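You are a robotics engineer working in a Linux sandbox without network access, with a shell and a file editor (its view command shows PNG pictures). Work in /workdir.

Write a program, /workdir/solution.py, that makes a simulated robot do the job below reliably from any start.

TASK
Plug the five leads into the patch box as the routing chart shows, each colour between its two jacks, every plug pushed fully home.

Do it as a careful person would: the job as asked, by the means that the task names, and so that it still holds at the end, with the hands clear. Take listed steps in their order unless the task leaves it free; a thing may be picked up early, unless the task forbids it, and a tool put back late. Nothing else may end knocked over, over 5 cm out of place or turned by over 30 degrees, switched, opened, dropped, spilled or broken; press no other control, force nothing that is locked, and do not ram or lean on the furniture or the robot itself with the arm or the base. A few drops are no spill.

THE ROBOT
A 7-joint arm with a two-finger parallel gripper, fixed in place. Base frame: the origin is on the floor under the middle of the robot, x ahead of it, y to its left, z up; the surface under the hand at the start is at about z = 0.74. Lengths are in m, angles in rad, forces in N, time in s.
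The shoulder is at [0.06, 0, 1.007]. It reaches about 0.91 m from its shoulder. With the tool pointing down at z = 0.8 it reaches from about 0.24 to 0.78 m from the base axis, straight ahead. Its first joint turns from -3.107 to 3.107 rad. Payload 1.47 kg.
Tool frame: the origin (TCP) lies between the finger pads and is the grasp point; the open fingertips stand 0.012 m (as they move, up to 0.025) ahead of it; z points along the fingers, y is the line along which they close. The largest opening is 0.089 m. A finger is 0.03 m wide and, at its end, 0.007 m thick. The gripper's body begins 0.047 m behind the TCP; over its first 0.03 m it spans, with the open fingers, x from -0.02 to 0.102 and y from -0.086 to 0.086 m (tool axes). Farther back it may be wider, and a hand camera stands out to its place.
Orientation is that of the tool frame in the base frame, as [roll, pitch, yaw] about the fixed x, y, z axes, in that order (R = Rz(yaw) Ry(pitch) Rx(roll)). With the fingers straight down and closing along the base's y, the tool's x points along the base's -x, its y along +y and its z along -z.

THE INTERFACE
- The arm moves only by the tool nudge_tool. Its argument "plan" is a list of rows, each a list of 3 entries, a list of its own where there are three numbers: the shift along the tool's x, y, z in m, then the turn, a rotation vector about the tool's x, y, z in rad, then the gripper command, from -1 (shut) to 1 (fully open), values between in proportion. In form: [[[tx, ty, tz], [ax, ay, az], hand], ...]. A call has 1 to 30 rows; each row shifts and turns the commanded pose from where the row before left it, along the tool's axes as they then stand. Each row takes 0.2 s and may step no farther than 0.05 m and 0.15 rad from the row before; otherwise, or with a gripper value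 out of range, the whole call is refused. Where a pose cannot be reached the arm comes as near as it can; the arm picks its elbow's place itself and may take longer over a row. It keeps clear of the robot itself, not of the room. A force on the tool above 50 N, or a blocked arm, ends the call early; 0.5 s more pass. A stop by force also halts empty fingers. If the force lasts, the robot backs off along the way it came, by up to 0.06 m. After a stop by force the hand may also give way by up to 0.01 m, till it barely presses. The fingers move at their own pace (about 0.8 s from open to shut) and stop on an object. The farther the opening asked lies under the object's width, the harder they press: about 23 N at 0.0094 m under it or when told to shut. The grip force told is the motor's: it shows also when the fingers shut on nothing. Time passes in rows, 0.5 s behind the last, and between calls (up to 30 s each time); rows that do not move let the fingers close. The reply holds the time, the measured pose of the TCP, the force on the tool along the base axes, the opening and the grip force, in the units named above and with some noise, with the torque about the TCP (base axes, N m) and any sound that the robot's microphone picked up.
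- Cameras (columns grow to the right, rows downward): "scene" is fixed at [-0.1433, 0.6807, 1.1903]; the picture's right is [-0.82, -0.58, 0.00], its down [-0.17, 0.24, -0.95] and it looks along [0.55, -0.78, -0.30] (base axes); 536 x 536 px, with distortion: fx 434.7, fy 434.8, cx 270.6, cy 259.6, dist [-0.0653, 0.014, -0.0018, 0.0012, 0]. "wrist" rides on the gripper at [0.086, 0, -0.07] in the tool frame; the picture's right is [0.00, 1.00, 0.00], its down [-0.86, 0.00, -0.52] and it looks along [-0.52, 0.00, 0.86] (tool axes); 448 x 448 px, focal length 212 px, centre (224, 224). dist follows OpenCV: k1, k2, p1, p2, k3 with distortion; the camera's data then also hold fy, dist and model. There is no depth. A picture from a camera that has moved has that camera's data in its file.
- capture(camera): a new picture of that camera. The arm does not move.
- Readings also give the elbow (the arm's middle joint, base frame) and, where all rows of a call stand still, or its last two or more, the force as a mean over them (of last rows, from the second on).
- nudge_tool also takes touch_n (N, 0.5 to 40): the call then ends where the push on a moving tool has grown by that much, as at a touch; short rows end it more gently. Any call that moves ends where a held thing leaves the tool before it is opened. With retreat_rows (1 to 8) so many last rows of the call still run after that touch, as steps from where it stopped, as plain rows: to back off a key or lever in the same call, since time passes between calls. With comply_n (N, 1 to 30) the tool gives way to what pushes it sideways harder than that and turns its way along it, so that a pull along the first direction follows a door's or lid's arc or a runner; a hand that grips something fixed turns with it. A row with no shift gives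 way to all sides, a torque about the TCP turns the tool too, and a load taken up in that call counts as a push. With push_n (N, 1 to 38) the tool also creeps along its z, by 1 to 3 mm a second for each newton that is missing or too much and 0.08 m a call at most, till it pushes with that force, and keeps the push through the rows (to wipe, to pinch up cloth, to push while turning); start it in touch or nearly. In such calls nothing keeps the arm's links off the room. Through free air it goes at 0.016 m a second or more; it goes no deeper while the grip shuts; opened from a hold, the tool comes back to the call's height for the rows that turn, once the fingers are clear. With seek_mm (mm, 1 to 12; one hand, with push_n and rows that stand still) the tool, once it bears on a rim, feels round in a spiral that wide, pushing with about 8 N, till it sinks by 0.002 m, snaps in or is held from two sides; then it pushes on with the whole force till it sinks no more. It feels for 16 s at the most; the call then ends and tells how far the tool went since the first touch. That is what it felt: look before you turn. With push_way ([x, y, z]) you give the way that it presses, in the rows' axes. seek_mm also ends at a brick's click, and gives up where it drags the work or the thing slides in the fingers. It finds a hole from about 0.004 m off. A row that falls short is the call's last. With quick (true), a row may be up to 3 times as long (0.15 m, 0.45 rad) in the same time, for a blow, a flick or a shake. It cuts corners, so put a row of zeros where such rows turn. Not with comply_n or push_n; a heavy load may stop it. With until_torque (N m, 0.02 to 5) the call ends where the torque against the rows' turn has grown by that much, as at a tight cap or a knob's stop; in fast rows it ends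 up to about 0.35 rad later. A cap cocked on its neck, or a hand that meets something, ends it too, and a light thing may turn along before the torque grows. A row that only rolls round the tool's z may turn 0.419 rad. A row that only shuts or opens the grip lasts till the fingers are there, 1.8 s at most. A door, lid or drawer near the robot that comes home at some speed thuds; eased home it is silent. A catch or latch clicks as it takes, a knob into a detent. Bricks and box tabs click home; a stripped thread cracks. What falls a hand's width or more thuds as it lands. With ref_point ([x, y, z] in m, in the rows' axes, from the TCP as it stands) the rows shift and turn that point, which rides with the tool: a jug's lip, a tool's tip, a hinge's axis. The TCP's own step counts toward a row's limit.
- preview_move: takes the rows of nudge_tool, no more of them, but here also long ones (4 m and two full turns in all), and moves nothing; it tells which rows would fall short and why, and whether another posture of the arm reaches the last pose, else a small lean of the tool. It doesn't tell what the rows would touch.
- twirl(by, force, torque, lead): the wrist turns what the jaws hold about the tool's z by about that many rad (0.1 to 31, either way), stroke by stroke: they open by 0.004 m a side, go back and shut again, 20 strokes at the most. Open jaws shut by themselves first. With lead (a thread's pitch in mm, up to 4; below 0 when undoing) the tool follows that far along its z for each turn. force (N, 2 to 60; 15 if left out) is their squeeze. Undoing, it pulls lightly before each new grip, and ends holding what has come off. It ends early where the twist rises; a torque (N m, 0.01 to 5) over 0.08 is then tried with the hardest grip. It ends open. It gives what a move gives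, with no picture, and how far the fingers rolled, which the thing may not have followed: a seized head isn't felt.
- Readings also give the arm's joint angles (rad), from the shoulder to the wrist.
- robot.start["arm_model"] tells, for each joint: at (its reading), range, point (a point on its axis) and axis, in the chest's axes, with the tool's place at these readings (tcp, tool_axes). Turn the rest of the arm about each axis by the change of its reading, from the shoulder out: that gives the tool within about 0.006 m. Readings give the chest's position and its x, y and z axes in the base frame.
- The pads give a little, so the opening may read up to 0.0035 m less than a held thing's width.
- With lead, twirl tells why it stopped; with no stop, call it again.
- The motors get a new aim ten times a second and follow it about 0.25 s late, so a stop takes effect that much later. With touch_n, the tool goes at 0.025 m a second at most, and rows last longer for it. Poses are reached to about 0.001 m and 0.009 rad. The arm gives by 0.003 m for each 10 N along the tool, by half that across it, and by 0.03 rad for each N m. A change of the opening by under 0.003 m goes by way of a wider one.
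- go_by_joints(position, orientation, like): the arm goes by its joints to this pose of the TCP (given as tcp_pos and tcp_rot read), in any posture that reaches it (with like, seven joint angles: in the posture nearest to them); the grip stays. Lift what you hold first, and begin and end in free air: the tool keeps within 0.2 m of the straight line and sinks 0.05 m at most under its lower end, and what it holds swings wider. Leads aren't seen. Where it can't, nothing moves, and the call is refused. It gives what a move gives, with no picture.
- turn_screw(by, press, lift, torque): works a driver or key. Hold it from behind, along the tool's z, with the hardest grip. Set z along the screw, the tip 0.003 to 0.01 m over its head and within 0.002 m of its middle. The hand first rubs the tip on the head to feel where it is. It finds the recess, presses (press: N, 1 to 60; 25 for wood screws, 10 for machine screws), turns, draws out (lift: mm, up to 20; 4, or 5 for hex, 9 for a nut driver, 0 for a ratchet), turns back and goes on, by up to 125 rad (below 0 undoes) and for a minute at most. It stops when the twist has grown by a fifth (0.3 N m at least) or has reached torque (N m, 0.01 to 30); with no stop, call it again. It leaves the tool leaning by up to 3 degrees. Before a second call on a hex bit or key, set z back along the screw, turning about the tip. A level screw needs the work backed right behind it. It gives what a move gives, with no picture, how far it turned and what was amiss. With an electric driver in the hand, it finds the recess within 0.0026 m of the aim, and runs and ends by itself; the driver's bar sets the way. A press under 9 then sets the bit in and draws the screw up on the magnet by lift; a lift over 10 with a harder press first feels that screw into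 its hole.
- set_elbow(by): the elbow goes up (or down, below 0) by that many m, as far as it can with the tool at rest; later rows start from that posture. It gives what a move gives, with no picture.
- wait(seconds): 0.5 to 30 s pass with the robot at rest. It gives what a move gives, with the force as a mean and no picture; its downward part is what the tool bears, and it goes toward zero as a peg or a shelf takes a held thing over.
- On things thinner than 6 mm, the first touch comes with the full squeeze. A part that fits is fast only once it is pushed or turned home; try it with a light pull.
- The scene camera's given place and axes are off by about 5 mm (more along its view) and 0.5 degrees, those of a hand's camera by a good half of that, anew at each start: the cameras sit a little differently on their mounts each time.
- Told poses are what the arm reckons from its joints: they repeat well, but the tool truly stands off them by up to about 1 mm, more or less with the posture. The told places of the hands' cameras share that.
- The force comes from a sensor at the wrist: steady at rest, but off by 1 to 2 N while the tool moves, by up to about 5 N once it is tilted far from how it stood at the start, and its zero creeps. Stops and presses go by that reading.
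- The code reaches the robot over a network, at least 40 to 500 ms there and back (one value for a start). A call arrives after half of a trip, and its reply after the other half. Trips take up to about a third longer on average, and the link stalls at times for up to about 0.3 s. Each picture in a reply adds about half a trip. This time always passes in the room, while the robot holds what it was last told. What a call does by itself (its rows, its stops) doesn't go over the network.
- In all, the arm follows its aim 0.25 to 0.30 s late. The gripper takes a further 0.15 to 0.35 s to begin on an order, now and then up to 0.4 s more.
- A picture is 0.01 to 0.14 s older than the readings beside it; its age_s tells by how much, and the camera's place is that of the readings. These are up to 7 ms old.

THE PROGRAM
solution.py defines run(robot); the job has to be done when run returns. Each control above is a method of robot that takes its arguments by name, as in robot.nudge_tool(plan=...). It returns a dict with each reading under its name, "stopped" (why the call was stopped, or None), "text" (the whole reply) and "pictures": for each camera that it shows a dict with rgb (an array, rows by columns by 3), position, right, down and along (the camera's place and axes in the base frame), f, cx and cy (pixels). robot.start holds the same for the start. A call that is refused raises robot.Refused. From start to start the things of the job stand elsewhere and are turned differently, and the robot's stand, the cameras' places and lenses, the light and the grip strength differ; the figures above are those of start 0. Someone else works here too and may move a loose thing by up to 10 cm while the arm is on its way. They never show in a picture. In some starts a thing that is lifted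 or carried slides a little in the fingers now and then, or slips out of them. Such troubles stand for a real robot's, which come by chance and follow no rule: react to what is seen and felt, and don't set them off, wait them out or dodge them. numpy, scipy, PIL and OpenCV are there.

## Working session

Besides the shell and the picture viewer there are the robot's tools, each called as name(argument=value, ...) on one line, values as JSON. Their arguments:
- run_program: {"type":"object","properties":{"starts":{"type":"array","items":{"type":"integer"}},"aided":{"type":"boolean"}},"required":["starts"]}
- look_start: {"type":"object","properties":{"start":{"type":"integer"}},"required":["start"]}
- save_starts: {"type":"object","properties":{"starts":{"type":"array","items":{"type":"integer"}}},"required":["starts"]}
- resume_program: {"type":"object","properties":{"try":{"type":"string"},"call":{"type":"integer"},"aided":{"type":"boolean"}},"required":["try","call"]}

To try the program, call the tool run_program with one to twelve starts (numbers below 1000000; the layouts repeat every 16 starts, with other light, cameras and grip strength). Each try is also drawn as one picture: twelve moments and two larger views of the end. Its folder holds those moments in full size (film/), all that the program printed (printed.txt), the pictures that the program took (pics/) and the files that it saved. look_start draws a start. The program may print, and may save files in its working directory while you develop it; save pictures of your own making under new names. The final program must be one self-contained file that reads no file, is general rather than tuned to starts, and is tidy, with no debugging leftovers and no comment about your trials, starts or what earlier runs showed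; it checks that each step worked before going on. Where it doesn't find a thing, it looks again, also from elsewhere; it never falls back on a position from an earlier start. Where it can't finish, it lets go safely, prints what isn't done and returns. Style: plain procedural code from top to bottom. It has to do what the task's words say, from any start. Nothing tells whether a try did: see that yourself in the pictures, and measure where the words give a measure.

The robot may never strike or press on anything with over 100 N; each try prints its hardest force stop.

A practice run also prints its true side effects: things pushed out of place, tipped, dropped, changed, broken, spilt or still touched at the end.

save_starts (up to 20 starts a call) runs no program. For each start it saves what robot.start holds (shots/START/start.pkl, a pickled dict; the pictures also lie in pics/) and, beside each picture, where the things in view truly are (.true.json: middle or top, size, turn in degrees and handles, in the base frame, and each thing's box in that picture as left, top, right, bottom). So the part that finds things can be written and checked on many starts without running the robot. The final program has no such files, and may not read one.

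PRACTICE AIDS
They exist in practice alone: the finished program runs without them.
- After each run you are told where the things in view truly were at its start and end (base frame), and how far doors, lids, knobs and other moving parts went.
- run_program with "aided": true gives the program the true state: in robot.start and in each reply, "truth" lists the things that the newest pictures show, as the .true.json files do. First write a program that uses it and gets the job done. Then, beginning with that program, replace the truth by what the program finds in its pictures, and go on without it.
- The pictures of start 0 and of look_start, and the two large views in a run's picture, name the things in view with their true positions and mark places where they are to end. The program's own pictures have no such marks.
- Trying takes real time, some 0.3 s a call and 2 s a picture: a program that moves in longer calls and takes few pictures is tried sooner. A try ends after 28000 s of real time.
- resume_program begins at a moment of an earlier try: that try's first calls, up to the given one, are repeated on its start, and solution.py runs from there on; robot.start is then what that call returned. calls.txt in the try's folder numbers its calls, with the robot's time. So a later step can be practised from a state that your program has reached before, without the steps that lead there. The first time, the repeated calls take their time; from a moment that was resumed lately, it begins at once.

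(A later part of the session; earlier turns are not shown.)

run_program(starts=[226,232,224], aided=true)

```text
start 226: the program ran to its end; ended at 880 s after 568 calls; force stops 1, the hardest at 50 N; side effects: none; picture: runs/009_start226/film.png
truly, at the start (base frame, m): blue lead middle [0.545, -0.397, 0.742]; blue plug middle [0.524, -0.258, 0.746], turned -1.0 degrees; blue plug middle [0.564, -0.256, 0.746], turned 0.0 degrees; orange lead middle [0.311, -0.297, 0.742]; orange plug middle [0.296, -0.155, 0.746], turned -177.0 degrees; orange plug middle [0.336, -0.156, 0.746], turned -147.0 degrees; green lead middle [0.672, -0.374, 0.742]; green plug middle [0.681, -0.231, 0.746], turned -19.0 degrees; green plug middle [0.72, -0.239, 0.746], turned 177.0 degrees; red lead middle [0.396, -0.373, 0.742]; red plug middle [0.374, -0.231, 0.746], turned -5.0 degrees; red plug middle [0.414, -0.23, 0.746], turned -153.0 degrees; yellow lead middle [0.483, -0.395, 0.742]; yellow plug middle [0.45, -0.255, 0.746], turned -166.0 degrees; yellow plug middle [0.49, -0.251, 0.746], turned -118.0 degrees
truly, at the end (base frame, m): blue lead middle [0.421, -0.142, 0.742]; blue plug middle [0.504, -0.26, 0.747], turned -146.0 degrees; blue plug middle [0.479, -0.265, 0.747], turned -151.0 degrees; orange lead middle [0.313, -0.312, 0.742]; orange plug middle [0.291, -0.157, 0.747], turned -137.0 degrees; orange plug middle [0.329, -0.188, 0.746], turned -164.0 degrees; green lead middle [0.345, -0.121, 0.769]; green plug middle [0.385, -0.008, 0.754], turned -13.0 degrees; green plug middle [0.495, -0.168, 0.749], turned -100.0 degrees; red lead middle [0.249, 0.031, 0.745]; red plug middle [0.384, 0.124, 0.766], turned -167.0 degrees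; red plug middle [0.31, -0.159, 0.746], turned -163.0 degrees; yellow lead middle [0.289, -0.109, 0.749]; yellow plug middle [0.393, -0.068, 0.766], turned 108.0 degrees; yellow plug middle [0.243, 0.03, 0.747], turned -152.0 degrees; patch box middle [0.501, 0.035, 0.792], turned -86.0 degrees
filled 1 {'red': 4, 'orange': 4, 'yellow': 4, 'green': 4, 'blue': 4}

start 232: the program ran to its end; ended at 828 s after 430 calls; force stops 0; side effects: pb orange lead is still touched; picture: runs/009_start232/film.png
truly, at the start (base frame, m): blue lead middle [0.496, -0.472, 0.742]; blue plug middle [0.472, -0.33, 0.746], turned -7.0 degrees; blue plug middle [0.512, -0.329, 0.746], turned -4.0 degrees; orange lead middle [0.221, -0.48, 0.742]; orange plug middle [0.216, -0.337, 0.746], turned 179.0 degrees; orange plug middle [0.255, -0.341, 0.746], turned -151.0 degrees; green lead middle [0.621, -0.435, 0.742]; green plug middle [0.643, -0.293, 0.746], turned -24.0 degrees; green plug middle [0.682, -0.305, 0.746], turned 172.0 degrees; red lead middle [0.34, -0.498, 0.742]; red plug middle [0.317, -0.356, 0.746], turned -5.0 degrees; red plug middle [0.357, -0.358, 0.746], turned -174.0 degrees; yellow lead middle [0.418, -0.463, 0.742]; yellow plug middle [0.398, -0.321, 0.746], turned -175.0 degrees; yellow plug middle [0.438, -0.321, 0.746], turned -80.0 degrees; patch box middle [0.434, -0.059, 0.792], turned -113.0 degrees
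truly, at the end (base frame, m): blue plug middle [0.473, -0.33, 0.747], turned 0.0 degrees; blue plug middle [0.512, -0.329, 0.746], turned -26.0 degrees; orange lead middle [0.215, 0.09, 0.744]; orange plug middle [0.361, 0.189, 0.747], turned 81.0 degrees; orange plug middle [0.253, -0.111, 0.747], turned -27.0 degrees; green lead middle [0.621, -0.435, 0.742]; green plug middle [0.643, -0.293, 0.746], turned -24.0 degrees; green plug middle [0.682, -0.305, 0.746], turned 172.0 degrees; red lead middle [0.225, 0.017, 0.754]; red plug middle [0.326, 0.08, 0.766], turned 73.0 degrees; red plug middle [0.221, -0.192, 0.747], turned -169.0 degrees; yellow lead middle [0.218, -0.184, 0.748]; yellow plug middle [0.276, -0.106, 0.747], turned -21.0 degrees; yellow plug middle [0.34, -0.276, 0.747], turned 41.0 degrees; patch box middle [0.405, -0.044, 0.792], turned -107.0 degrees
filled 1 {'red': 4, 'orange': 4, 'yellow': 4, 'green': 4, 'blue': 4}

start 224: the program ran to its end; ended at 1590 s after 1109 calls; force stops 3, the hardest at 58 N; side effects: none; picture: runs/009_start224/film.png
truly, at the start (base frame, m): blue lead middle [0.479, -0.317, 0.742]; blue plug middle [0.47, -0.171, 0.746], turned -6.0 degrees; blue plug middle [0.509, -0.18, 0.746], turned 174.0 degrees; orange lead middle [0.301, -0.177, 0.743]; orange plug middle [0.278, -0.046, 0.746], turned -158.0 degrees; orange plug middle [0.316, -0.033, 0.746], turned -148.0 degrees; green lead middle [0.586, -0.33, 0.745]; green plug middle [0.588, -0.188, 0.746], turned 177.0 degrees; green plug middle [0.633, -0.197, 0.746], turned 155.0 degrees; red lead middle [0.334, -0.296, 0.742]; red plug middle [0.322, -0.153, 0.747], turned -10.0 degrees; red plug middle [0.361, -0.155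, 0.746], turned -157.0 degrees; yellow lead middle [0.41, -0.334, 0.742]; yellow plug middle [0.392, -0.192, 0.746], turned -169.0 degrees; yellow plug middle [0.432, -0.192, 0.746], turned -136.0 degrees
truly, at the end (base frame, m): blue lead middle [0.625, -0.269, 0.749]; blue plug middle [0.507, -0.196, 0.748], turned -174.0 degrees; blue plug middle [0.516, -0.175, 0.746], turned -130.0 degrees; orange lead middle [0.377, -0.11, 0.743]; orange plug middle [0.249, -0.067, 0.747], turned 74.0 degrees; orange plug middle [0.272, -0.015, 0.747], turned 81.0 degrees; green lead middle [0.579, -0.328, 0.744]; green plug middle [0.584, -0.188, 0.747], turned -15.0 degrees; green plug middle [0.632, -0.197, 0.75], turned 24.0 degrees; red lead middle [0.323, -0.335, 0.745]; red plug middle [0.408, -0.216, 0.747], turned 155.0 degrees; red plug middle [0.354, -0.194, 0.747], turned -23.0 degrees; yellow lead middle [0.34, -0.038, 0.781]; yellow plug middle [0.378, -0.012, 0.766], turned -91.0 degrees; yellow plug middle [0.442, -0.065, 0.817], turned 85.0 degrees; patch box middle [0.496, 0.075, 0.792], turned -94.0 degrees
CRASH
```

```bash
cd /workdir; for d in runs/009_*; do echo "== $d"; cut -c1-230 $d/out.txt | head -48; done
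```

```text
== runs/009_start224
   31s c22 p9 step step=(yellow, (0, 5))
   36s c26 p11 take colour=yellow first=[0.3928, -0.2037, 0.7463, 1.5542, 0.0] free=[0.3929, -0.2034, 0.7454, 1.5544, -0.0514] free_score=0.9125 flat=[0.3928, -0.2037, 0.7463, 1.551, 0.0] flat_score=0.9052
   48s c33 p13 spot spot=[0.49, -0.235, 0.7398] room=0.0100 span=0.2768 twisted=False heading=-0.9313
   62s c36 p14 lay pic=0
   64s c38 p15 lay pic=0
   66s c40 p16 lay pic=0
   71s c42 p17 boxcheck agreeing=6 shift=[-0.0003, -0.0004, 0.0] turn=-0.0001
   79s c45 p18 push1 short=0.0117
   83s c47 p18 push2 short=-0.0005 snaps=1 force=(-15.1000, -3.4000, 4.9000)
   88s c51 p19 seated jack=(0, 5) seating=(-0.0010, 0.8837)
   88s c51 p19 step step=(yellow, (1, 6))
   93s c55 p21 take colour=yellow first=[0.5137, -0.2767, 0.7463, 5.4257, 0.0] free=[0.5141, -0.2772, 0.7456, 5.4124, -0.0374] free_score=0.8871 flat=[0.5138, -0.2767, 0.7463, 5.4116, 0.0] flat_score=0.9087
  105s c62 p23 boxcheck agreeing=4 shift=[-0.0001, -0.0003, 0.0] turn=-0.0001
  111s c65 p24 push1 short=0.0234
  111s c66 p24 STOP pos=(0.4417, -0.0674, 0.8409) why=stopped in row 5: it sank and bears again, or is held from two sides; the commanded pose is now the measured one
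  114s c66 p24 seek short=0.0053 text=time: 114.5
tcp_pos: [0.4417, -0.0674, 0.8409]
tcp_rot: [-3.14, -0.012, 3.084]
ft_force: [-1.5, 0.4, -0.3]
mean force: [-7.11, -0.13, 2.35]
torque: [0.01, -0.16, 0.02]
gripper_width: 0.0127
finger_force: 20.2
joint angles: [-1.677, 1.347, 1.751, 2.384, -1.281, 1.539, -2.363]
elbow: [0.081, -0.288, 1.0811]
joints allow a turn about the tool's z of: [6.109, -0.698]
the tool went since the first touc
  116s c67 p24 push2 short=0.0043 snaps=0 force=(-13.9000, -1.1000, 4.2000)
  120s c70 p24 FAILED step=(yellow, (1, 6))
  120s c70 p24 step step=(yellow, (1, 6))
  136s c77 p27 take colour=yellow first=[0.4452, -0.0682, 0.7983, -0.0462, 0.0] free=[0.4434, -0.0674, 0.8069, -0.0287, -0.057] free_score=0.8242 flat=[0.4529, -0.0671, 0.7983, -0.0369, 0.0] flat_score=0.7756
  142s c82 p28 STOP pos=(0.4485, -0.0676, 0.8763) why=stopped in row 4: the held thing left the tool; the commanded pose is now the measured one
  147s c85 p28 FAILED step=(yellow, (1, 6))
  147s c85 p28 step step=(yellow, (1, 6))
  159s c93 p32 FAILED step=(yellow, (1, 6))
  159s c93 p32 step step=(yellow, (1, 6))
  185s c112 p37 FAILED step=(yellow, (1, 6))
  185s c112 p37 step step=(orange, (0, 0))
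  235s c145 p39 FAILED step=(orange, (0, 0))
  235s c145 p39 step step=(red, (0, 1))
  238s c149 p41 take colour=red first=[0.3604, -0.1674, 0.7463, 1.5009, 0.0] free=[0.3609, -0.1664, 0.7442, 1.4975, 0.022] free_score=0.9331 flat=[0.3608, -0.1675, 0.7463, 1.4917, 0.0] flat_score=0.9244
  250s c156 p43 spot spot=[0.28, -0.12, 0.7398] room=0.0000 span=0.3039 twisted=False heading=-1.7546
  252s c158 p43 sound what=: thud, thud
  256s c160 p43 FAILED step=(red, (0, 1))
  256s c160 p43 step step=(red, (0, 1))
  430s c286 p43 FAILED step=(red, (0, 1))
  430s c286 p43 step step=(red, (0, 1))
  605s c412 p43 FAILED step=(red, (0, 1))
== runs/009_start226
   32s c22 p9 step step=(red, (0, 1))
   38s c26 p11 take colour=red first=[0.374, -0.2444, 0.7458, 1.5908, 0.0] free=[0.3738, -0.2442, 0.7461, 1.5891, -0.0324] free_score=0.9227 flat=[0.3736, -0.2442, 0.7458, 1.5937, 0.0] flat_score=0.9329
   50s c33 p13 spot spot=[0.27, -0.14, 0.7393] room=0.0000 span=0.2678 twisted=False heading=-1.9010
   53s c35 p14 lay pic=0
   56s c37 p15 lay pic=0
   66s c40 p16 lay pic=0
   71s c42 p17 boxcheck agreeing=6 shift=[-0.0003, 0.0, 0.0] turn=-0.0009
   79s c45 p18 push1 short=0.0119
   84s c47 p18 push2 short=-0.0001 snaps=1 force=(-16.3000, 1.3000, 6.7000)
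   88s c51 p19 seated jack=(0, 1) seating=(-0.0010, 0.9119)
   88s c51 p19 step step=(red, (1, 3))
   95s c55 p21 take colour=red first=[0.3157, -0.1456, 0.7458, 4.9673, 0.0] free=[0.3155, -0.1457, 0.7449, 4.9607, 0.0339] free_score=0.9382 flat=[0.3154, -0.1452, 0.7458, 4.9588, 0.0] flat_score=0.9399
  102s c60 p21 FAILED step=(red, (1, 3))
  102s c60 p21 step step=(red, (1, 3))
  105s c64 p23 take colour=red first=[0.3141, -0.146, 0.7458, 5.0003, 0.0] free=[0.3141, -0.1459, 0.746, 5.0003, -0.0292] free_score=0.9399 flat=[0.3141, -0.1457, 0.7458, 5.0007, 0.0] flat_score=0.9402
  113s c69 p23 FAILED step=(red, (1, 3))
  113s c69 p23 step step=(red, (1, 3))
  116s c73 p25 take colour=red first=[0.3141, -0.1464, 0.7458, 5.0128, 0.0] free=[0.3139, -0.1463, 0.7449, 5.0043, -0.0104] free_score=0.9348 flat=[0.3135, -0.1455, 0.7458, 5.0078, 0.0] flat_score=0.9390
  124s c78 p25 FAILED step=(red, (1, 3))
  124s c78 p25 step step=(red, (1, 3))
  161s c92 p30 FAILED step=(red, (1, 3))
  161s c92 p30 step step=(orange, (0, 0))
  170s c96 p32 take colour=orange first=[0.2948, -0.1682, 0.7458, 1.525, 0.0] free=[0.2949, -0.1681, 0.7458, 1.5245, -0.0171] free_score=0.9425 flat=[0.2949, -0.1681, 0.7458, 1.5297, 0.0] flat_score=0.9368
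  177s c101 p32 FAILED step=(orange, (0, 0))
  177s c101 p32 step step=(orange, (0, 0))
  180s c105 p34 take colour=orange first=[0.3361, -0.1696, 0.7458, 1.539, 0.0] free=[0.336, -0.1699, 0.7469, 1.5457, -0.1003] free_score=0.9344 flat=[0.3359, -0.1694, 0.7458, 1.559, 0.0] flat_score=0.9113
  187s c110 p34 FAILED step=(orange, (0, 0))
  187s c110 p34 step step=(orange, (0, 0))
  190s c114 p36 take colour=orange first=[0.2947, -0.1684, 0.7458, 1.5309, 0.0] free=[0.2948, -0.1681, 0.7459, 1.5236, -0.0309] free_score=0.9374 flat=[0.2947, -0.1682, 0.7458, 1.5135, 0.0] flat_score=0.9381
  198s c119 p36 FAILED step=(orange, (0, 0))
  198s c119 p36 step step=(orange, (0, 0))
  201s c123 p38 take colour=orange first=[0.336, -0.1694, 0.7458, 1.5461, 0.0] free=[0.3361, -0.1693, 0.7459, 1.543, -0.0736] free_score=0.9340 flat=[0.336, -0.1693, 0.7458, 1.5413, 0.0] flat_score=0.9191
  208s c128 p38 FAILED step=(orange, (0, 0))
  208s c128 p38 step step=(yellow, (0, 5))
  212s c132 p40 take colour=yellow first=[0.451, -0.2683, 0.7458, 1.6581, 0.0] free=[0.4508, -0.2676, 0.7451, 1.6598, -0.0242] free_score=0.9131 flat=[0.4508, -0.268, 0.7458, 1.6594, 0.0] flat_score=0.9273
  225s c139 p42 spot spot=[0.56, 0.015, 0.7393] room=0.0000 span=0.2016 twisted=False heading=0.4747
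  230s c141 p43 lay pic=0
  232s c143 p44 lay pic=0
  235s c145 p45 lay pic=0
  239s c147 p46 boxcheck agreeing=6 shift=[0.0002, -0.0002, 0.0] turn=0.0006
  247s c150 p47 push1 short=0.0116
  250s c152 p47 push2 short=0.0029 snaps=0 force=(-10.4000, -0.9000, 3.0000)
  255s c155 p47 FAILED step=(yellow, (0, 5))
  255s c155 p47 step step=(yellow, (0, 5))
  261s c159 p49 take colour=yellow first=[0.4707, 0.0084, 0.7978, 0.9494, 0.0] free=[0.4706, 0.0088, 0.7961, 0.9252, 0.112] free_score=0.8622 flat=[0.4704, 0.0077, 0.7978, 0.929, 0.0] flat_score=0.9071
  272s c166 p51 boxcheck agreeing=7 shift=[0.0002, -0.0002, 0.0] turn=0.0010
  279s c170 p51 FAILED step=(yellow, (0, 5))
  279s c170 p51 step step=(blue, (0, 2))
== runs/009_start232
   36s c22 p9 step step=(red, (0, 1))
   42s c26 p11 take colour=red first=[0.3153, -0.3689, 0.7456, 1.5234, 0.0] free=[0.3153, -0.3686, 0.7456, 1.5259, -0.0234] free_score=0.9555 flat=[0.3152, -0.3686, 0.7456, 1.5254, 0.0] flat_score=0.9551
   56s c33 p13 spot spot=[0.235, -0.185, 0.7391] room=0.0000 span=0.2914 twisted=False heading=-1.8434
   59s c35 p14 lay pic=0
   62s c37 p15 lay pic=0
   73s c40 p16 lay pic=0
   78s c42 p17 boxcheck agreeing=8 shift=[0.0, 0.0, 0.0] turn=-0.0003
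   87s c45 p18 push1 short=0.0109
   92s c47 p18 push2 short=-0.0010 snaps=1 force=(-10.9000, 8.4000, 3.2000)
   97s c51 p19 seated jack=(0, 1) seating=(-0.0010, 0.9255)
   97s c51 p19 step step=(red, (1, 3))
  137s c65 p24 FAILED step=(red, (1, 3))
  137s c65 p24 step step=(red, (1, 3))
  176s c79 p29 FAILED step=(red, (1, 3))
  176s c79 p29 step step=(red, (1, 3))
  215s c93 p34 FAILED step=(red, (1, 3))
  215s c93 p34 step step=(red, (1, 3))
  254s c107 p39 FAILED step=(red, (1, 3))
  254s c107 p39 step step=(orange, (0, 0))
  263s c111 p41 take colour=orange first=[0.2124, -0.3485, 0.7456, 1.4674, 0.0] free=[0.2127, -0.3482, 0.745, 1.4731, -0.0437] free_score=0.9337 flat=[0.2129, -0.3484, 0.7456, 1.4705, 0.0] flat_score=0.9200
  278s c118 p43 spot spot=[0.255, -0.17, 0.7391] room=0.0000 span=0.3193 twisted=False heading=-1.8157
  280s c120 p44 lay pic=0
  283s c122 p45 lay pic=0
  294s c125 p46 lay pic=0
  300s c127 p47 boxcheck agreeing=6 shift=[-0.0001, 0.0, 0.0] turn=0.0009
  306s c130 p48 push1 short=0.0289
  306s c131 p48 STOP pos=(0.3643, 0.1259, 0.7828) why=stopped in row 5: it sank and bears again, or is held from two sides; the commanded pose is now the measured one
  314s c131 p48 seek short=0.0102 text=time: 313.6
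tcp_pos: [0.3643, 0.1259, 0.7828]
tcp_rot: [3.138, -0.049, 2.752]
ft_force: [0.8, -0.5, -1.8]
mean force: [-7.19, 3.71, -0.11]
torque: [0.04, 0.07, -0.06]
gripper_width: 0.0129
finger_force: 27.7
joint angles: [0.449, -0.051, -0.07, 2.723, 0.068, 0.503, -2.433]
elbow: [0.0961, 0.0129, 1.302]
joints allow a turn about the tool's z of: [5.411, -0.524]
the tool went since the first touch:
  315s c132 p48 push2 short=0.0097 snaps=0 force=(-12.0000, 6.2000, 4.6000)
  320s c135 p48 FAILED step=(orange, (0, 0))
  320s c135 p48 step step=(orange, (0, 0))
  354s c151 p55 take colour=orange first=[0.3726, 0.1219, 0.7456, 5.8679, 0.0] free=[0.3707, 0.1231, 0.7517, 5.8864, 0.0548] free_score=0.8745 flat=[0.377, 0.1212, 0.7456, 5.8964, 0.0] flat_score=0.8195
  371s c160 p56 FAILED step=(orange, (0, 0))
  371s c160 p56 step step=(orange, (0, 0))
  405s c176 p63 take colour=orange first=[0.3246, 0.1296, 0.7456, 5.9799, 0.0] free=[0.3221, 0.1307, 0.7526, 5.9678, 0.0743] free_score=0.8838 flat=[0.3289, 0.1292, 0.7456, 5.9903, 0.0] flat_score=0.8245
  412s c181 p64 sound what=: thud
  418s c183 p65 boxcheck agreeing=0 shift=[0.0, 0.0, 0.0] turn=0.0000
```

```bash
cd /workdir; cat > dev/show.py <<'E'
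import pickle,sys,numpy as np
L,job=pickle.load(open(f'/workdir/runs/{sys.argv[1]}/log.pkl','rb'))
a,b=int(sys.argv[2]),int(sys.argv[3])
for e in L:
    if e['kind']=='move' and a<=e['call']<=b:
        r=e['reading']; t=r['text']
        print(e['call'],'t%.0f'%r['time'],'n',e['rows'],e['opts'] or '','p',r['tcp_pos'],'r',r['tcp_rot'],'F',r['ft_force'],'w',r['gripper_width'],'j7',r['joint angles'][6],(r['stopped'] or '')[:40], t.partition('heard')[2][:20].strip())
    if e['kind']=='pic' and a<=e['call']<=b: print(e['call'],'pic',e['n'],e['by'])
E
python3 dev/show.py 009_start226 27 32; python3 dev/show.py 009_start226 38 70; tail -12 runs/009_start224/out.txt
```

```text
27 t39 n 4  p [0.3738, -0.246, 0.7852] r [3.139, 0.0, -1.55] F [0.0, -0.1, 0.6] w 0.0276 j7 0.887  
28 t42 n 13 {'touch_n': 4} p [0.3741, -0.2464, 0.7655] r [3.139, 0.0, -1.55] F [0.3, 0.2, 0.8] w 0.0276 j7 0.885  
29 t44 n 1  p [0.3741, -0.2463, 0.7655] r [3.139, 0.0, -1.55] F [0.1, 0.3, 0.7] w 0.0127 j7 0.885  
30 pic 12 do_step
31 t46 n 5  p [0.374, -0.2454, 0.866] r [3.139, 0.0, -1.55] F [-0.2, -0.1, 0.0] w 0.0127 j7 0.892  
32 t50 n 20  p [0.4215, -0.24, 1.3248] r [-3.141, 0.595, 2.904] F [-0.5, -0.4, -0.5] w 0.0127 j7 2.637  
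38 t62 n 30  p [0.305, -0.1667, 1.1897] r [-3.14, 0.605, -0.129] F [0.4, 0.7, 0.8] w 0.0127 j7 -0.408  
39 t66 n 17  p [0.3118, -0.1334, 1.1551] r [-3.14, 0.595, 2.042] F [0.0, 0.0, 0.2] w 0.0127 j7 -2.128  
40 pic 16 lay_lead
41 t71 n 19  p [0.3597, 0.1144, 0.8507] r [3.141, -0.002, -3.018] F [-0.1, 0.1, 0.3] w 0.0127 j7 -2.806  
42 pic 17 plug_in
43 t74 n 13 {'touch_n': 6} p [0.3595, 0.1142, 0.7863] r [3.141, 0.0, -3.018] F [0.2, 0.5, 0.3] w 0.0127 j7 -2.85  
44 pic 18 plug_in
45 t79 n 17 {'touch_n': 6} p [0.3895, 0.1187, 0.7857] r [3.14, -0.007, -3.012] F [-0.1, 0.7, -0.6] w 0.0127 j7 -2.925 stopped in row 17: the force on the tool 
46 t82 n 16 {'touch_n': 15} p [0.4014, 0.1198, 0.7857] r [3.141, -0.009, -3.009] F [-2.3, 1.6, 0.7] w 0.0127 j7 -2.951 stopped in row 15: the force on the tool : snap
stopped in ro
47 t84 n 5 {'push_n': 15, 'push_way': [-1, 0, 0]} p [0.4015, 0.1198, 0.7857] r [3.136, -0.014, -3.009] F [-16.3, 1.3, 6.7] w 0.0127 j7 -2.964  
48 t86 n 1  p [0.4015, 0.1198, 0.7857] r [3.136, -0.012, -3.009] F [0.4, -0.2, 0.0] w 0.0284 j7 -2.964  
49 t87 n 3  p [0.4089, 0.1195, 0.8065] r [3.14, -0.002, -3.018] F [0.1, 0.0, 0.4] w 0.0284 j7 -2.929  
50 t88 n 3  p [0.4075, 0.1191, 0.8662] r [3.14, -0.002, -3.018] F [-0.1, -0.1, 0.1] w 0.0284 j7 -2.88  
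51 pic 19 do_step
52 t92 n 17  p [0.2647, -0.1676, 0.8955] r [3.127, -0.002, 1.234] F [0.2, 0.0, 0.2] w 0.0284 j7 -1.669  
53 pic 20 look_down_at
54 t95 n 7  p [0.3212, -0.1433, 0.8158] r [3.131, 0.0, 1.82] F [-0.2, 0.3, 0.1] w 0.0284 j7 -2.108  
55 pic 21 take_plug
56 t96 n 4  p [0.3211, -0.143, 0.7857] r [3.129, 0.005, 1.812] F [-0.4, 0.0, 0.3] w 0.0284 j7 -2.128  
57 t99 n 13 {'touch_n': 4} p [0.3215, -0.1433, 0.7774] r [3.128, 0.005, 1.812] F [0.2, 0.1, 1.7] w 0.0284 j7 -2.15 stopped in row 9: the force on the tool  
58 t100 n 1  p [0.3215, -0.1433, 0.7775] r [3.128, 0.005, 1.812] F [0.1, 0.1, 2.1] w 0.0284 j7 -2.15  
59 t101 n 3  p [0.3209, -0.143, 0.7975] r [3.128, 0.005, 1.812] F [0.0, -0.1, 0.3] w 0.0284 j7 -2.108  
60 t102 n 3  p [0.3205, -0.1427, 0.8575] r [3.127, 0.007, 1.812] F [0.1, -0.3, 0.0] w 0.0284 j7 -2.068  
61 t104 n 4  p [0.3227, -0.1737, 0.8956] r [3.14, 0.004, 1.82] F [0.0, 0.0, 0.0] w 0.0284 j7 -2.147  
62 pic 22 look_down_at
63 t105 n 4  p [0.3137, -0.1434, 0.8152] r [-3.134, -0.002, 1.857] F [0.1, -0.1, 0.4] w 0.0284 j7 -2.128  
64 pic 23 take_plug
65 t107 n 4  p [0.3133, -0.143, 0.786] r [-3.134, -0.002, 1.857] F [0.1, -0.1, 0.1] w 0.0284 j7 -2.157  
66 t109 n 13 {'touch_n': 4} p [0.3138, -0.1434, 0.7779] r [-3.136, -0.001, 1.857] F [-0.3, 0.0, 0.7] w 0.0284 j7 -2.175 stopped in row 8: the force on the tool  
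67 t110 n 1  p [0.3137, -0.1434, 0.7779] r [-3.136, -0.001, 1.857] F [-0.1, 0.0, 0.3] w 0.0284 j7 -2.175  
68 t111 n 3  p [0.3132, -0.1435, 0.7988] r [-3.138, 0.002, 1.857] F [0.4, 0.0, 0.2] w 0.0284 j7 -2.14  
69 t113 n 4  p [0.3126, -0.1435, 0.8582] r [-3.138, 0.002, 1.857] F [0.0, 0.2, 0.2] w 0.0284 j7 -2.107  
70 t114 n 4  p [0.3214, -0.1743, 0.8958] r [3.136, -0.003, 1.857] F [0.6, -0.2, 0.3] w 0.0284 j7 -2.183  
    ~~~~^^^^^
  File "solution.py", line 911, in run
    while step := next_step(job):
                  ~~~~~~~~~^^^^^
  File "solution.py", line 904, in next_step
    return min(pending, key=rank, default=None)
  File "solution.py", line 898, in rank
    covered = any(value > max(0.45, job.crossed[upper, under]) for (under, upper), value in job.crossed.items() if under == colour)
  File "solution.py", line 898, in <genexpr>
    covered = any(value > max(0.45, job.crossed[upper, under]) for (under, upper), value in job.crossed.items() if under == colour)
                                    ~~~~~~~~~~~^^^^^^^^^^^^^^
KeyError: ('red', 'green')
```

```bash
cd /workdir; python3 - <<'E'
import pickle
L,job=pickle.load(open('runs/009_start226/log.pkl','rb'))
for e in L:
    if e['kind']=='move' and e['call'] in (46,47,48):
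        print(e['call'],e['reading']['text'].replace('\n',' | '),'\n')
L,job=pickle.load(open('runs/009_start224/log.pkl','rb'))
seen=set()
for e in L:
    if e['kind']=='move':
        for l in e['reading']['text'].split('\n'):
            k=''.join(c for c in l if not c.isdigit() and c not in '-.')[:70]
            if k not in seen: seen.add(k); print(e['call'],l[:330])
E
python3 dev/show.py 009_start224 112 124;  python3 dev/show.py 009_start224 160 166; python3 dev/show.py 009_start232 52 60
```

```text
46 time: 82.4 | tcp_pos: [0.4014, 0.1198, 0.7857] | tcp_rot: [3.141, -0.009, -3.009] | ft_force: [-2.3, 1.6, 0.7] | torque: [0.07, -0.05, 0.02] | gripper_width: 0.0127 | finger_force: 27.6 | joint angles: [0.641, 0.021, -0.302, 2.632, 0.017, 0.497, -2.951] | elbow: [0.115, 0.0211, 1.299] | joints allow a turn about the tool's z of: [5.934, 0.0] | chest position: [0.0001, 0.0, 1.007] | chest axes: [[1.0, 0.0, 0.0001], [0.0, 1.0, 0.0], [-0.0001, 0.0, 1.0]] | heard: snap | stopped in row 15: the force on the tool changed by as much as was asked; the commanded pose now lies on the row's line, as far along as the tool got 

47 time: 84.0 | tcp_pos: [0.4015, 0.1198, 0.7857] | tcp_rot: [3.136, -0.014, -3.009] | ft_force: [-16.3, 1.3, 6.7] | mean force: [-13.69, 1.4, 5.43] | torque: [0.06, 0.03, 0.08] | gripper_width: 0.0127 | finger_force: 28.3 | joint angles: [0.637, 0.024, -0.3, 2.627, 0.031, 0.504, -2.964] | elbow: [0.1148, 0.0221, 1.299] | joints allow a turn about the tool's z of: [5.934, 0.0] | chest position: [-0.0003, 0.0, 1.007] | chest axes: [[1.0, 0.0, 0.0005], [0.0, 1.0, 0.0], [-0.0005, 0.0, 1.0]] 

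48 time: 85.7 | tcp_pos: [0.4015, 0.1198, 0.7857] | tcp_rot: [3.136, -0.012, -3.009] | ft_force: [0.4, -0.2, 0.0] | mean force: [0.17, 0.0, 0.28] | torque: [0.02, 0.06, 0.0] | gripper_width: 0.0284 | finger_force: 0.0 | joint angles: [0.637, 0.023, -0.3, 2.628, 0.03, 0.503, -2.964] | elbow: [0.115, 0.021, 1.299] | joints allow a turn about the tool's z of: [5.934, 0.0] | chest position: [0.0001, 0.0, 1.007] | chest axes: [[1.0, 0.0, 0.0], [0.0, 1.0, 0.0], [0.0, 0.0, 1.0]] 

1 time: 2.6
1 tcp_pos: [0.3599, -0.0594, 1.2198]
1 tcp_rot: [3.14, 0.147, -3.04]
1 ft_force: [-0.1, -0.2, 0.0]
1 torque: [0.02, -0.02, 0.02]
1 gripper_width: 0.0887
1 finger_force: 0.1
1 joint angles: [-0.885, -0.623, 0.346, 1.833, 0.3, 1.777, 2.531]
1 elbow: [-0.009, 0.1121, 1.274]
1 joints allow a turn about the tool's z of: [1.396, -6.283]
1 chest position: [-0.0, 0.0001, 1.007]
1 chest axes: [[1.0, 0.0, 0.0], [0.0, 1.0, 0.0], [0.0, 0.0, 1.0]]
7 stopped in row 16: the force on the tool changed by as much as was asked; the commanded pose now lies on the row's line, as far along as the tool got
29 mean force: [-0.18, -0.06, 0.19]
46 heard: snap
66 the tool went since the first touch: [0.018, -0.001, 0.0019]
66 stopped in row 5: it sank and bears again, or is held from two sides; the commanded pose is now the measured one
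82 stopped in row 4: the held thing left the tool; the commanded pose is now the measured one
92 out of reach, approached as far as the arm can: row 9 (row 9: joint 1, 7 at its end (1 is at the shoulder); short by 0.004 m and 0.017 rad)
158 heard: thud, thud
232 out of reach, approached as far as the arm can: row 2 (row 2: the arm is stretched; short by 0.007 m and 0.0 rad)
548 out of reach, approached as far as the arm can: row 8 (row 8: the arm would meet the robot's body; short by 0.004 m and 0.0 rad)
878 stops so far: 1, the hardest at 58 N
878 stopped in row 2: the force on the tool passed its limit at 58 N (the readings are from after the stop); the commanded pose is now the measured one
891 heard: thud
974 out of reach, approached as far as the arm can: row 17 (row 17: joint 1 at its end (1 is at the shoulder); short by 0.021 m and 0.017 rad)
112 pic 37 look_down_at
113 t190 n 16  p [0.2678, -0.0412, 0.8978] r [3.138, 0.005, -1.213] F [-0.2, -0.1, 0.4] w 0.0279 j7 1.611  
114 t191 n 3  p [0.2709, -0.0479, 0.9286] r [3.138, 0.005, -1.215] F [-0.4, -0.2, -0.1] w 0.0279 j7 1.59  
115 t192 n 3  p [0.2735, -0.0552, 0.9584] r [3.138, 0.005, -1.215] F [-0.3, -0.4, 0.3] w 0.0279 j7 1.574  
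116 t193 n 3  p [0.2765, -0.0622, 0.9875] r [3.14, 0.005, -1.215] F [-0.3, 0.2, 0.2] w 0.0279 j7 1.55  
117 t194 n 3  p [0.2791, -0.0695, 1.0181] r [3.138, 0.005, -1.215] F [-0.5, 0.1, 0.3] w 0.0279 j7 1.536  
118 t195 n 3  p [0.2817, -0.0767, 1.0475] r [3.138, 0.005, -1.215] F [-0.4, 0.0, 0.2] w 0.0279 j7 1.52  
119 t196 n 3  p [0.2847, -0.084, 1.0777] r [3.138, 0.005, -1.215] F [-0.4, 0.1, 0.3] w 0.0279 j7 1.489  
120 t198 n 3  p [0.2874, -0.0912, 1.1073] r [3.14, 0.005, -1.215] F [-0.4, 0.0, 0.4] w 0.0279 j7 1.47  
121 t199 n 3  p [0.2895, -0.0985, 1.1367] r [3.138, 0.005, -1.215] F [-1.1, 0.0, -0.2] w 0.0279 j7 1.45  
122 t201 n 8  p [0.3134, -0.0247, 0.8978] r [3.138, 0.004, -1.309] F [-0.1, -0.2, 0.3] w 0.0279 j7 1.728  
123 t202 n 3  p [0.3156, -0.0316, 0.9274] r [3.142, 0.003, -1.309] F [-0.5, 0.2, 0.0] w 0.0279 j7 1.709  
124 t203 n 3  p [0.317, -0.0394, 0.9571] r [3.14, 0.003, -1.309] F [-0.4, 0.0, 0.3] w 0.0279 j7 1.681  
160 t256 n 6  p [0.2813, -0.2043, 1.4036] r [3.136, 0.593, 2.883] F [0.1, 0.2, 0.2] w 0.0276 j7 3.042  
161 t259 n 12  p [0.3854, -0.21, 0.9887] r [3.131, -0.002, -2.653] F [-0.5, 0.0, 0.0] w 0.0276 j7 2.471  
162 t260 n 3  p [0.3788, -0.214, 1.0187] r [3.133, 0.001, -2.653] F [-0.4, -0.1, -0.2] w 0.0276 j7 2.468  
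163 t261 n 3  p [0.3723, -0.2178, 1.0487] r [3.133, 0.0, -2.653] F [-0.6, 0.1, -0.1] w 0.0276 j7 2.449  
164 t263 n 3  p [0.3663, -0.2218, 1.0788] r [3.133, 0.001, -2.653] F [-0.8, -0.1, 0.2] w 0.0276 j7 2.436  
165 t264 n 3  p [0.3595, -0.2251, 1.1089] r [3.133, 0.001, -2.653] F [-0.8, 0.3, 0.3] w 0.0276 j7 2.423  
166 t265 n 3  p [0.3531, -0.2287, 1.1388] r [3.133, 0.001, -2.653] F [-0.3, -0.2, -0.2] w 0.0276 j7 2.391  
52 t101 n 13  p [0.2298, -0.2152, 0.8967] r [3.135, 0.002, 1.293] F [0.0, -0.1, 0.1] w 0.0275 j7 -1.939  
53 pic 20 look_down_at
54 t108 n 30  p [0.2882, -0.223, 0.9773] r [-3.135, 0.005, -2.778] F [-0.3, -0.4, 0.1] w 0.0275 j7 1.759  
55 t110 n 6  p [0.2976, -0.2231, 0.9893] r [-3.14, 0.008, 2.875] F [-0.3, 0.0, 0.2] w 0.0275 j7 2.346  
56 pic 21 look_down_at
57 t118 n 30  p [0.2352, -0.2185, 0.9123] r [3.138, -0.007, 0.643] F [-0.1, -0.1, 0.3] w 0.0275 j7 -1.375  
58 t120 n 8  p [0.2228, -0.2159, 0.8955] r [3.133, 0.0, 1.546] F [0.1, -0.2, 0.2] w 0.0275 j7 -2.166  
59 pic 22 look_down_at
60 t128 n 30  p [0.2786, -0.2314, 1.078] r [-3.133, 0.002, -2.398] F [-0.1, -0.1, -0.1] w 0.0275 j7 1.384  
```

```bash
cd /workdir; python3 dev/show.py 009_start224 150 160; python3 dev/show.py 009_start224 56 67;  python3 dev/show.py 009_start224 90 95; grep -c . runs/009_start224/out.txt; grep -E "STOP|sound" runs/009_start22[46]/out.txt runs/009_start232/out.txt | cut -c15-200
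```

```text
150 t240 n 4  p [0.3591, -0.1767, 0.7843] r [3.138, 0.007, -1.625] F [-0.4, 0.0, 0.2] w 0.0279 j7 2.032  
151 t243 n 13 {'touch_n': 4} p [0.359, -0.1767, 0.765] r [3.14, 0.007, -1.625] F [-0.6, 0.1, 0.3] w 0.0279 j7 2.033  
152 t244 n 1  p [0.359, -0.1767, 0.7652] r [3.14, 0.007, -1.625] F [-0.4, -0.1, 0.3] w 0.0127 j7 2.033  
153 pic 42 do_step
154 t246 n 5  p [0.3593, -0.1772, 0.8661] r [3.14, 0.007, -1.625] F [-0.7, -0.1, -0.1] w 0.0127 j7 2.019  
155 t250 n 19  p [0.3941, -0.1921, 1.3239] r [3.129, 0.598, 3.006] F [-0.4, -0.2, -0.3] w 0.0127 j7 3.061  
156 pic 43 lay_lead
157 t252 n 9  p [0.3788, -0.2003, 1.3239] r [3.136, 0.593, 2.887] F [-0.1, 0.2, -0.1] w 0.0127 j7 3.054  
158 t253 n 1  p [0.3788, -0.1999, 1.3242] r [3.136, 0.593, 2.881] F [-0.6, 0.3, 0.2] w 0.0276 j7 3.06  : thud, thud
159 t254 n 3  p [0.3786, -0.1999, 1.3444] r [3.136, 0.593, 2.881] F [-0.4, -0.3, -0.2] w 0.0276 j7 3.056  
160 t256 n 6  p [0.2813, -0.2043, 1.4036] r [3.136, 0.593, 2.883] F [0.1, 0.2, 0.2] w 0.0276 j7 3.042  
56 t95 n 4  p [0.5184, -0.2751, 0.7875] r [3.131, 0.003, 2.276] F [-0.4, -0.3, 0.2] w 0.0276 j7 -2.061  
57 t98 n 13 {'touch_n': 4} p [0.5184, -0.2751, 0.7691] r [3.131, 0.003, 2.276] F [-0.7, -0.2, 0.6] w 0.0276 j7 -2.056  
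58 t99 n 1  p [0.5183, -0.2754, 0.7689] r [3.133, 0.003, 2.267] F [-1.1, -0.9, 2.8] w 0.0127 j7 -2.047  
59 pic 22 do_step
60 t102 n 7  p [0.5164, -0.2753, 0.9022] r [3.129, 0.005, 2.267] F [-0.5, -0.4, -0.1] w 0.0127 j7 -2.087  
61 t105 n 13  p [0.4089, -0.066, 0.9031] r [3.138, 0.014, 3.089] F [-0.6, -0.5, -0.2] w 0.0127 j7 -2.377  
62 pic 23 plug_in
63 t108 n 13 {'touch_n': 6} p [0.4097, -0.0659, 0.8387] r [3.138, 0.012, 3.087] F [-0.1, 0.2, -0.2] w 0.0127 j7 -2.36  
64 pic 24 plug_in
65 t111 n 17 {'touch_n': 6} p [0.4236, -0.0663, 0.8394] r [3.138, 0.014, 3.09] F [-1.1, 0.0, 1.2] w 0.0127 j7 -2.36 stopped in row 10: the force on the tool 
66 t114 n 5 {'push_n': 15, 'seek_mm': 6, 'push_way': [-1, 0, 0]} p [0.4417, -0.0674, 0.8409] r [-3.14, -0.012, 3.084] F [-1.5, 0.4, -0.3] w 0.0127 j7 -2.363 stopped in row 5: it sank and bears agai 
67 t116 n 5 {'push_n': 15, 'push_way': [-1, 0, 0]} p [0.4427, -0.0668, 0.8406] r [-3.134, -0.023, 3.084] F [-13.9, -1.1, 4.2] w 0.0127 j7 -2.363  
90 t156 n 10  p [0.277, -0.231, 1.0791] r [-3.141, -0.001, -2.407] F [-0.5, 0.1, -0.1] w 0.0279 j7 2.236  
91 pic 31 look_down_at
92 t159 n 10  p [0.4574, -0.0575, 0.9495] r [3.135, -0.007, 3.116] F [-0.1, 0.0, 0.0] w 0.0279 j7 3.061  
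93 pic 32 look_down_at
94 t161 n 3  p [0.4521, -0.0723, 0.9501] r [3.135, -0.004, 3.108] F [-0.2, 0.1, 0.0] w 0.0279 j7 3.056  
95 pic 33 look_down_at
91
224/out.txt:  111s c66 p24 STOP pos=(0.4417, -0.0674, 0.8409) why=stopped in row 5: it sank and bears again, or is held from two sides; the commanded pose is now the measured one
224/out.txt:  142s c82 p28 STOP pos=(0.4485, -0.0676, 0.8763) why=stopped in row 4: the held thing left the tool; the commanded pose is now the measured one
224/out.txt:  252s c158 p43 sound what=: thud, thud
224/out.txt: 1252s c878 p43 STOP pos=(0.3763, -0.3381, 1.2075) why=stopped in row 2: the force on the tool passed its limit at 58 N (the readings are from after the stop); the commanded 
224/out.txt: 1269s c891 p48 sound what=: thud stops so far: 1, the hardest at 58 N
224/out.txt: 1294s c908 p52 sound what=: thud stops so far: 1, the hardest at 58 N
224/out.txt: 1449s c1020 p52 STOP pos=(0.2786, -0.3834, 0.9331) why=stopped in row 12: the force on the tool passed its limit at 50 N (the readings are from after the stop); the commande
224/out.txt: 1490s c1040 p59 sound what=: thud, thud stops so far: 2, the hardest at 58 N
224/out.txt: 1571s c1098 p59 STOP pos=(0.0063, -0.3819, 0.8534) why=stopped in row 9: the force on the tool passed its limit at 50 N (the readings are from after the stop); the commanded
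226/out.txt:  300s c184 p55 sound what=: thud
226/out.txt:  689s c460 p55 STOP pos=(0.5927, 0.1035, 0.8677) why=stopped in row 9: the force on the tool passed its limit at 50 N (the readings are from after the stop); the commanded p
226/out.txt:  775s c514 p71 STOP pos=(0.4084, -0.0240, 0.7839) why=stopped in row 5: it sank and bears again, or is held from two sides; the commanded pose is now the measured one
232/out.txt:  306s c131 p48 STOP pos=(0.3643, 0.1259, 0.7828) why=stopped in row 5: it sank and bears again, or is held from two sides; the commanded pose is now the measured one
232/out.txt:  412s c181 p64 sound what=: thud
```

View /workdir/runs/009_start226/film.png

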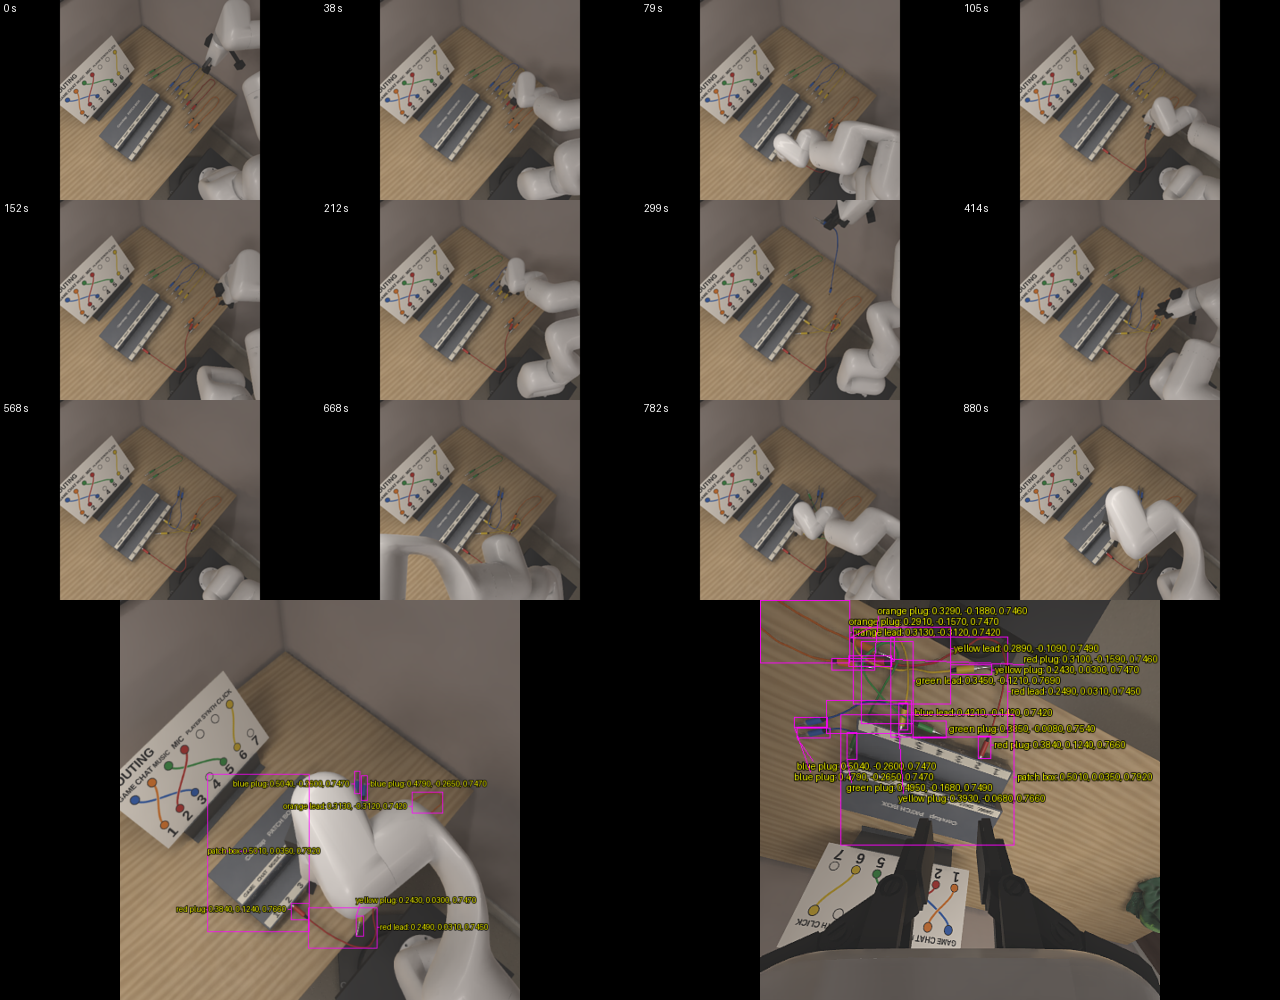

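```bash
cd /workdir; python3 - <<'E'
import pickle,numpy as np
np.set_printoptions(precision=2,suppress=True,linewidth=200)
L,job=pickle.load(open('runs/009_start224/log.pkl','rb'))
for e in L:
    if e['kind']=='move' and e['call']<100 and e['rows']>4 and not e['opts']:
        r=e['reading']; p=r['tcp_pos']; th=np.arctan2(p[1],p[0]-.06); rel=(r['tcp_rot'][2]+np.pi-th)%(2*np.pi)
        print(e['call'],'r %.2f th %.2f z %.2f rel %.2f pitch %.1f'%(np.hypot(p[0]-.06,p[1]),th,p[2],rel,r['tcp_rot'][1]),np.array(r['joint angles']),np.array(r['elbow']))
s=pickle.load(open('shots/0/start.pkl','rb')); 
print([ (j['range']) for j in s['arm_model']['joints']] if 'joints' in s['arm_model'] else s['arm_model'])
print([k for k in L[0]['reading'].keys()])
E
```

```text
1 r 0.31 th -0.20 z 1.22 rel 0.30 pitch 0.1 [-0.89 -0.62  0.35  1.83  0.3   1.78  2.53] [-0.01  0.11  1.27]
3 r 0.36 th -0.11 z 1.17 rel 0.31 pitch 0.5 [-0.78 -0.82  0.31  2.27  0.6   1.26  2.36] [-0.06  0.14  1.24]
5 r 0.25 th 0.20 z 0.90 rel 0.30 pitch 0.0 [-0.56 -0.93  0.73  2.81  0.61  1.19  2.32] [-0.1   0.14  1.21]
6 r 0.25 th 0.20 z 0.78 rel 0.30 pitch 0.0 [-0.58 -0.46  0.98  2.96  0.73  0.58  2.35] [-0.    0.09  1.28]
15 r 0.34 th -0.21 z 0.89 rel 1.14 pitch -0.0 [-0.73 -0.39  0.52  2.62  0.24  0.89  1.8 ] [0.03 0.07 1.29]
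17 r 0.32 th -0.75 z 0.99 rel 0.49 pitch 0.0 [-1.17 -0.56  0.35  2.45  0.19  1.22  2.47] [0.03 0.11 1.28]
19 r 0.45 th -0.50 z 0.99 rel 0.49 pitch -0.0 [-1.09 -0.07  0.57  2.05  0.04  1.16  2.62] [ 0.1  -0.01  1.3 ]
21 r 0.60 th -0.37 z 0.99 rel 0.50 pitch -0.0 [-0.83  0.51  0.63  1.39 -0.3   1.34  2.82] [ 0.2  -0.11  1.24]
23 r 0.38 th -0.48 z 0.90 rel 2.04 pitch 0.0 [-1.17 -0.28  0.67  2.48  0.22  0.89  0.93] [0.07 0.05 1.3 ]
31 r 0.39 th -0.55 z 0.87 rel 2.11 pitch 0.0 [-1.19 -0.13  0.64  2.47  0.12  0.78  0.94] [0.09 0.01 1.3 ]
32 r 0.38 th -0.49 z 1.33 rel 0.35 pitch 0.6 [-1.5  -0.59  0.4   1.64  0.71  1.64  2.36] [0.07 0.12 1.28]
34 r 0.37 th -0.53 z 1.33 rel 3.50 pitch 0.0 [-1.49  0.37  1.68  0.75 -0.53  2.36 -0.02] [ 0.12 -0.09  1.28]
35 r 0.58 th -0.56 z 1.32 rel 5.97 pitch 0.6 [-1.31  0.69  1.91  0.96 -1.36  1.83 -2.42] [ 0.15 -0.15  1.25]
37 r 0.58 th -0.56 z 1.26 rel 5.97 pitch 0.6 [-1.56  0.82  2.04  1.35 -1.35  1.72 -2.26] [ 0.11 -0.2   1.22]
39 r 0.49 th -0.49 z 1.16 rel 5.89 pitch 0.6 [-1.88  1.01  2.27  1.98 -1.33  1.68 -1.94] [ 0.03 -0.23  1.19]
41 r 0.27 th -0.05 z 0.85 rel 6.28 pitch -0.0 [-1.93  1.44  1.95  2.77 -1.17  1.59 -2.21] [ 0.01 -0.29  1.06]
52 r 0.52 th -0.52 z 0.90 rel 5.88 pitch 0.0 [-1.67  1.24  1.7   1.86 -1.22  1.59 -2.  ] [ 0.09 -0.28  1.11]
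60 r 0.53 th -0.54 z 0.90 rel 5.95 pitch 0.0 [-1.65  1.25  1.7   1.8  -1.23  1.6  -2.09] [ 0.09 -0.28  1.11]
61 r 0.36 th -0.19 z 0.90 rel 0.13 pitch 0.0 [-1.79  1.35  1.97  2.44 -1.13  1.63 -2.38] [ 0.04 -0.28  1.09]
71 r 0.35 th -0.53 z 0.96 rel 2.70 pitch -0.0 [-2.56  0.74  2.21  2.41 -0.6   1.27  0.97] [-0.06 -0.13  1.25]
72 r 0.33 th -0.75 z 0.99 rel 0.49 pitch 0.0 [-3.02  0.69  2.44  2.43 -0.44  1.3   3.07] [-0.09 -0.05  1.26]
74 r 0.42 th -0.13 z 0.95 rel 0.10 pitch 0.0 [-3.05  0.14  2.92  2.25 -0.03  1.03  3.07] [ 0.07 -0.01  1.3 ]
86 r 0.32 th -0.76 z 0.99 rel 0.50 pitch 0.0 [-3.07  0.69  2.47  2.44 -0.42  1.3   3.05] [-0.09 -0.04  1.26]
88 r 0.41 th -0.13 z 0.95 rel 0.12 pitch -0.0 [-3.03  0.18  2.91  2.29 -0.04  1.03  3.06] [ 0.06 -0.01  1.3 ]
90 r 0.32 th -0.82 z 1.08 rel 1.55 pitch -0.0 [-2.71  0.92  2.39  2.17 -0.58  1.71  2.24] [-0.12 -0.12  1.22]
92 r 0.40 th -0.14 z 0.95 rel 0.12 pitch -0.0 [-3.05  0.21  2.92  2.31 -0.05  1.04  3.06] [ 0.05 -0.01  1.3 ]
96 r 0.33 th -0.78 z 0.99 rel 0.53 pitch -0.0 [-3.04  0.68  2.43  2.41 -0.43  1.31  3.01] [-0.09 -0.05  1.26]
98 r 0.41 th -0.14 z 0.95 rel 0.13 pitch -0.0 [-2.92  0.19  2.79  2.29 -0.07  1.04  3.06] [ 0.06 -0.02  1.3 ]
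{'at': [-0.87232, -0.32062, -0.02339, 1.99945, -0.0075, 1.46224, 2.24833], 'range': [[-3.05433, 3.05433], [-2.02458, 2.05949], [-3.05433, 3.05433], [-0.05236, 3.15905], [-3.05433, 3.05433], [-1.65806, 3.10669], [-3.05433, 3.05433]], 'point': [[0.06, 0.0, 0.0], [0.06, 0.0, 0.0], [0.0006, 0.0707, 0.2781], [0.0317, 0.0318, 0.2946], [0.2498, -0.2405, 0.3347], [0.2498, -0.2405, 0.3347], [0.2975, -0.2997, 0.2378]], 'axis': [[0.0, 0.0, 1.0], [0.7658, 0.6431, 0.0], [-0.2027, 0.2414, 0.949], [0.7798, 0.6259, 0.0074], [0.6229, -0.7748, -0.1078], [0.7793, 0.6266, -0.0002], [0.0002, -0.0005, -1.0]], 'slides': [False, False, False, False, False, False, False], 'tcp': [0.2975, -0.2998, 0.088], 'tool_axes': [[-1.0, 0.0004, -0.0002], [0.0004, 1.0, -0.0005], [0.0002, -0.0005, -1.0]]}
['stopped', 'text', 'time', 'tcp_pos', 'tcp_rot', 'ft_force', 'torque', 'gripper_width', 'finger_force', 'joint angles', 'elbow', "joints allow a turn about the tool's z of", 'chest position', 'chest axes']
```

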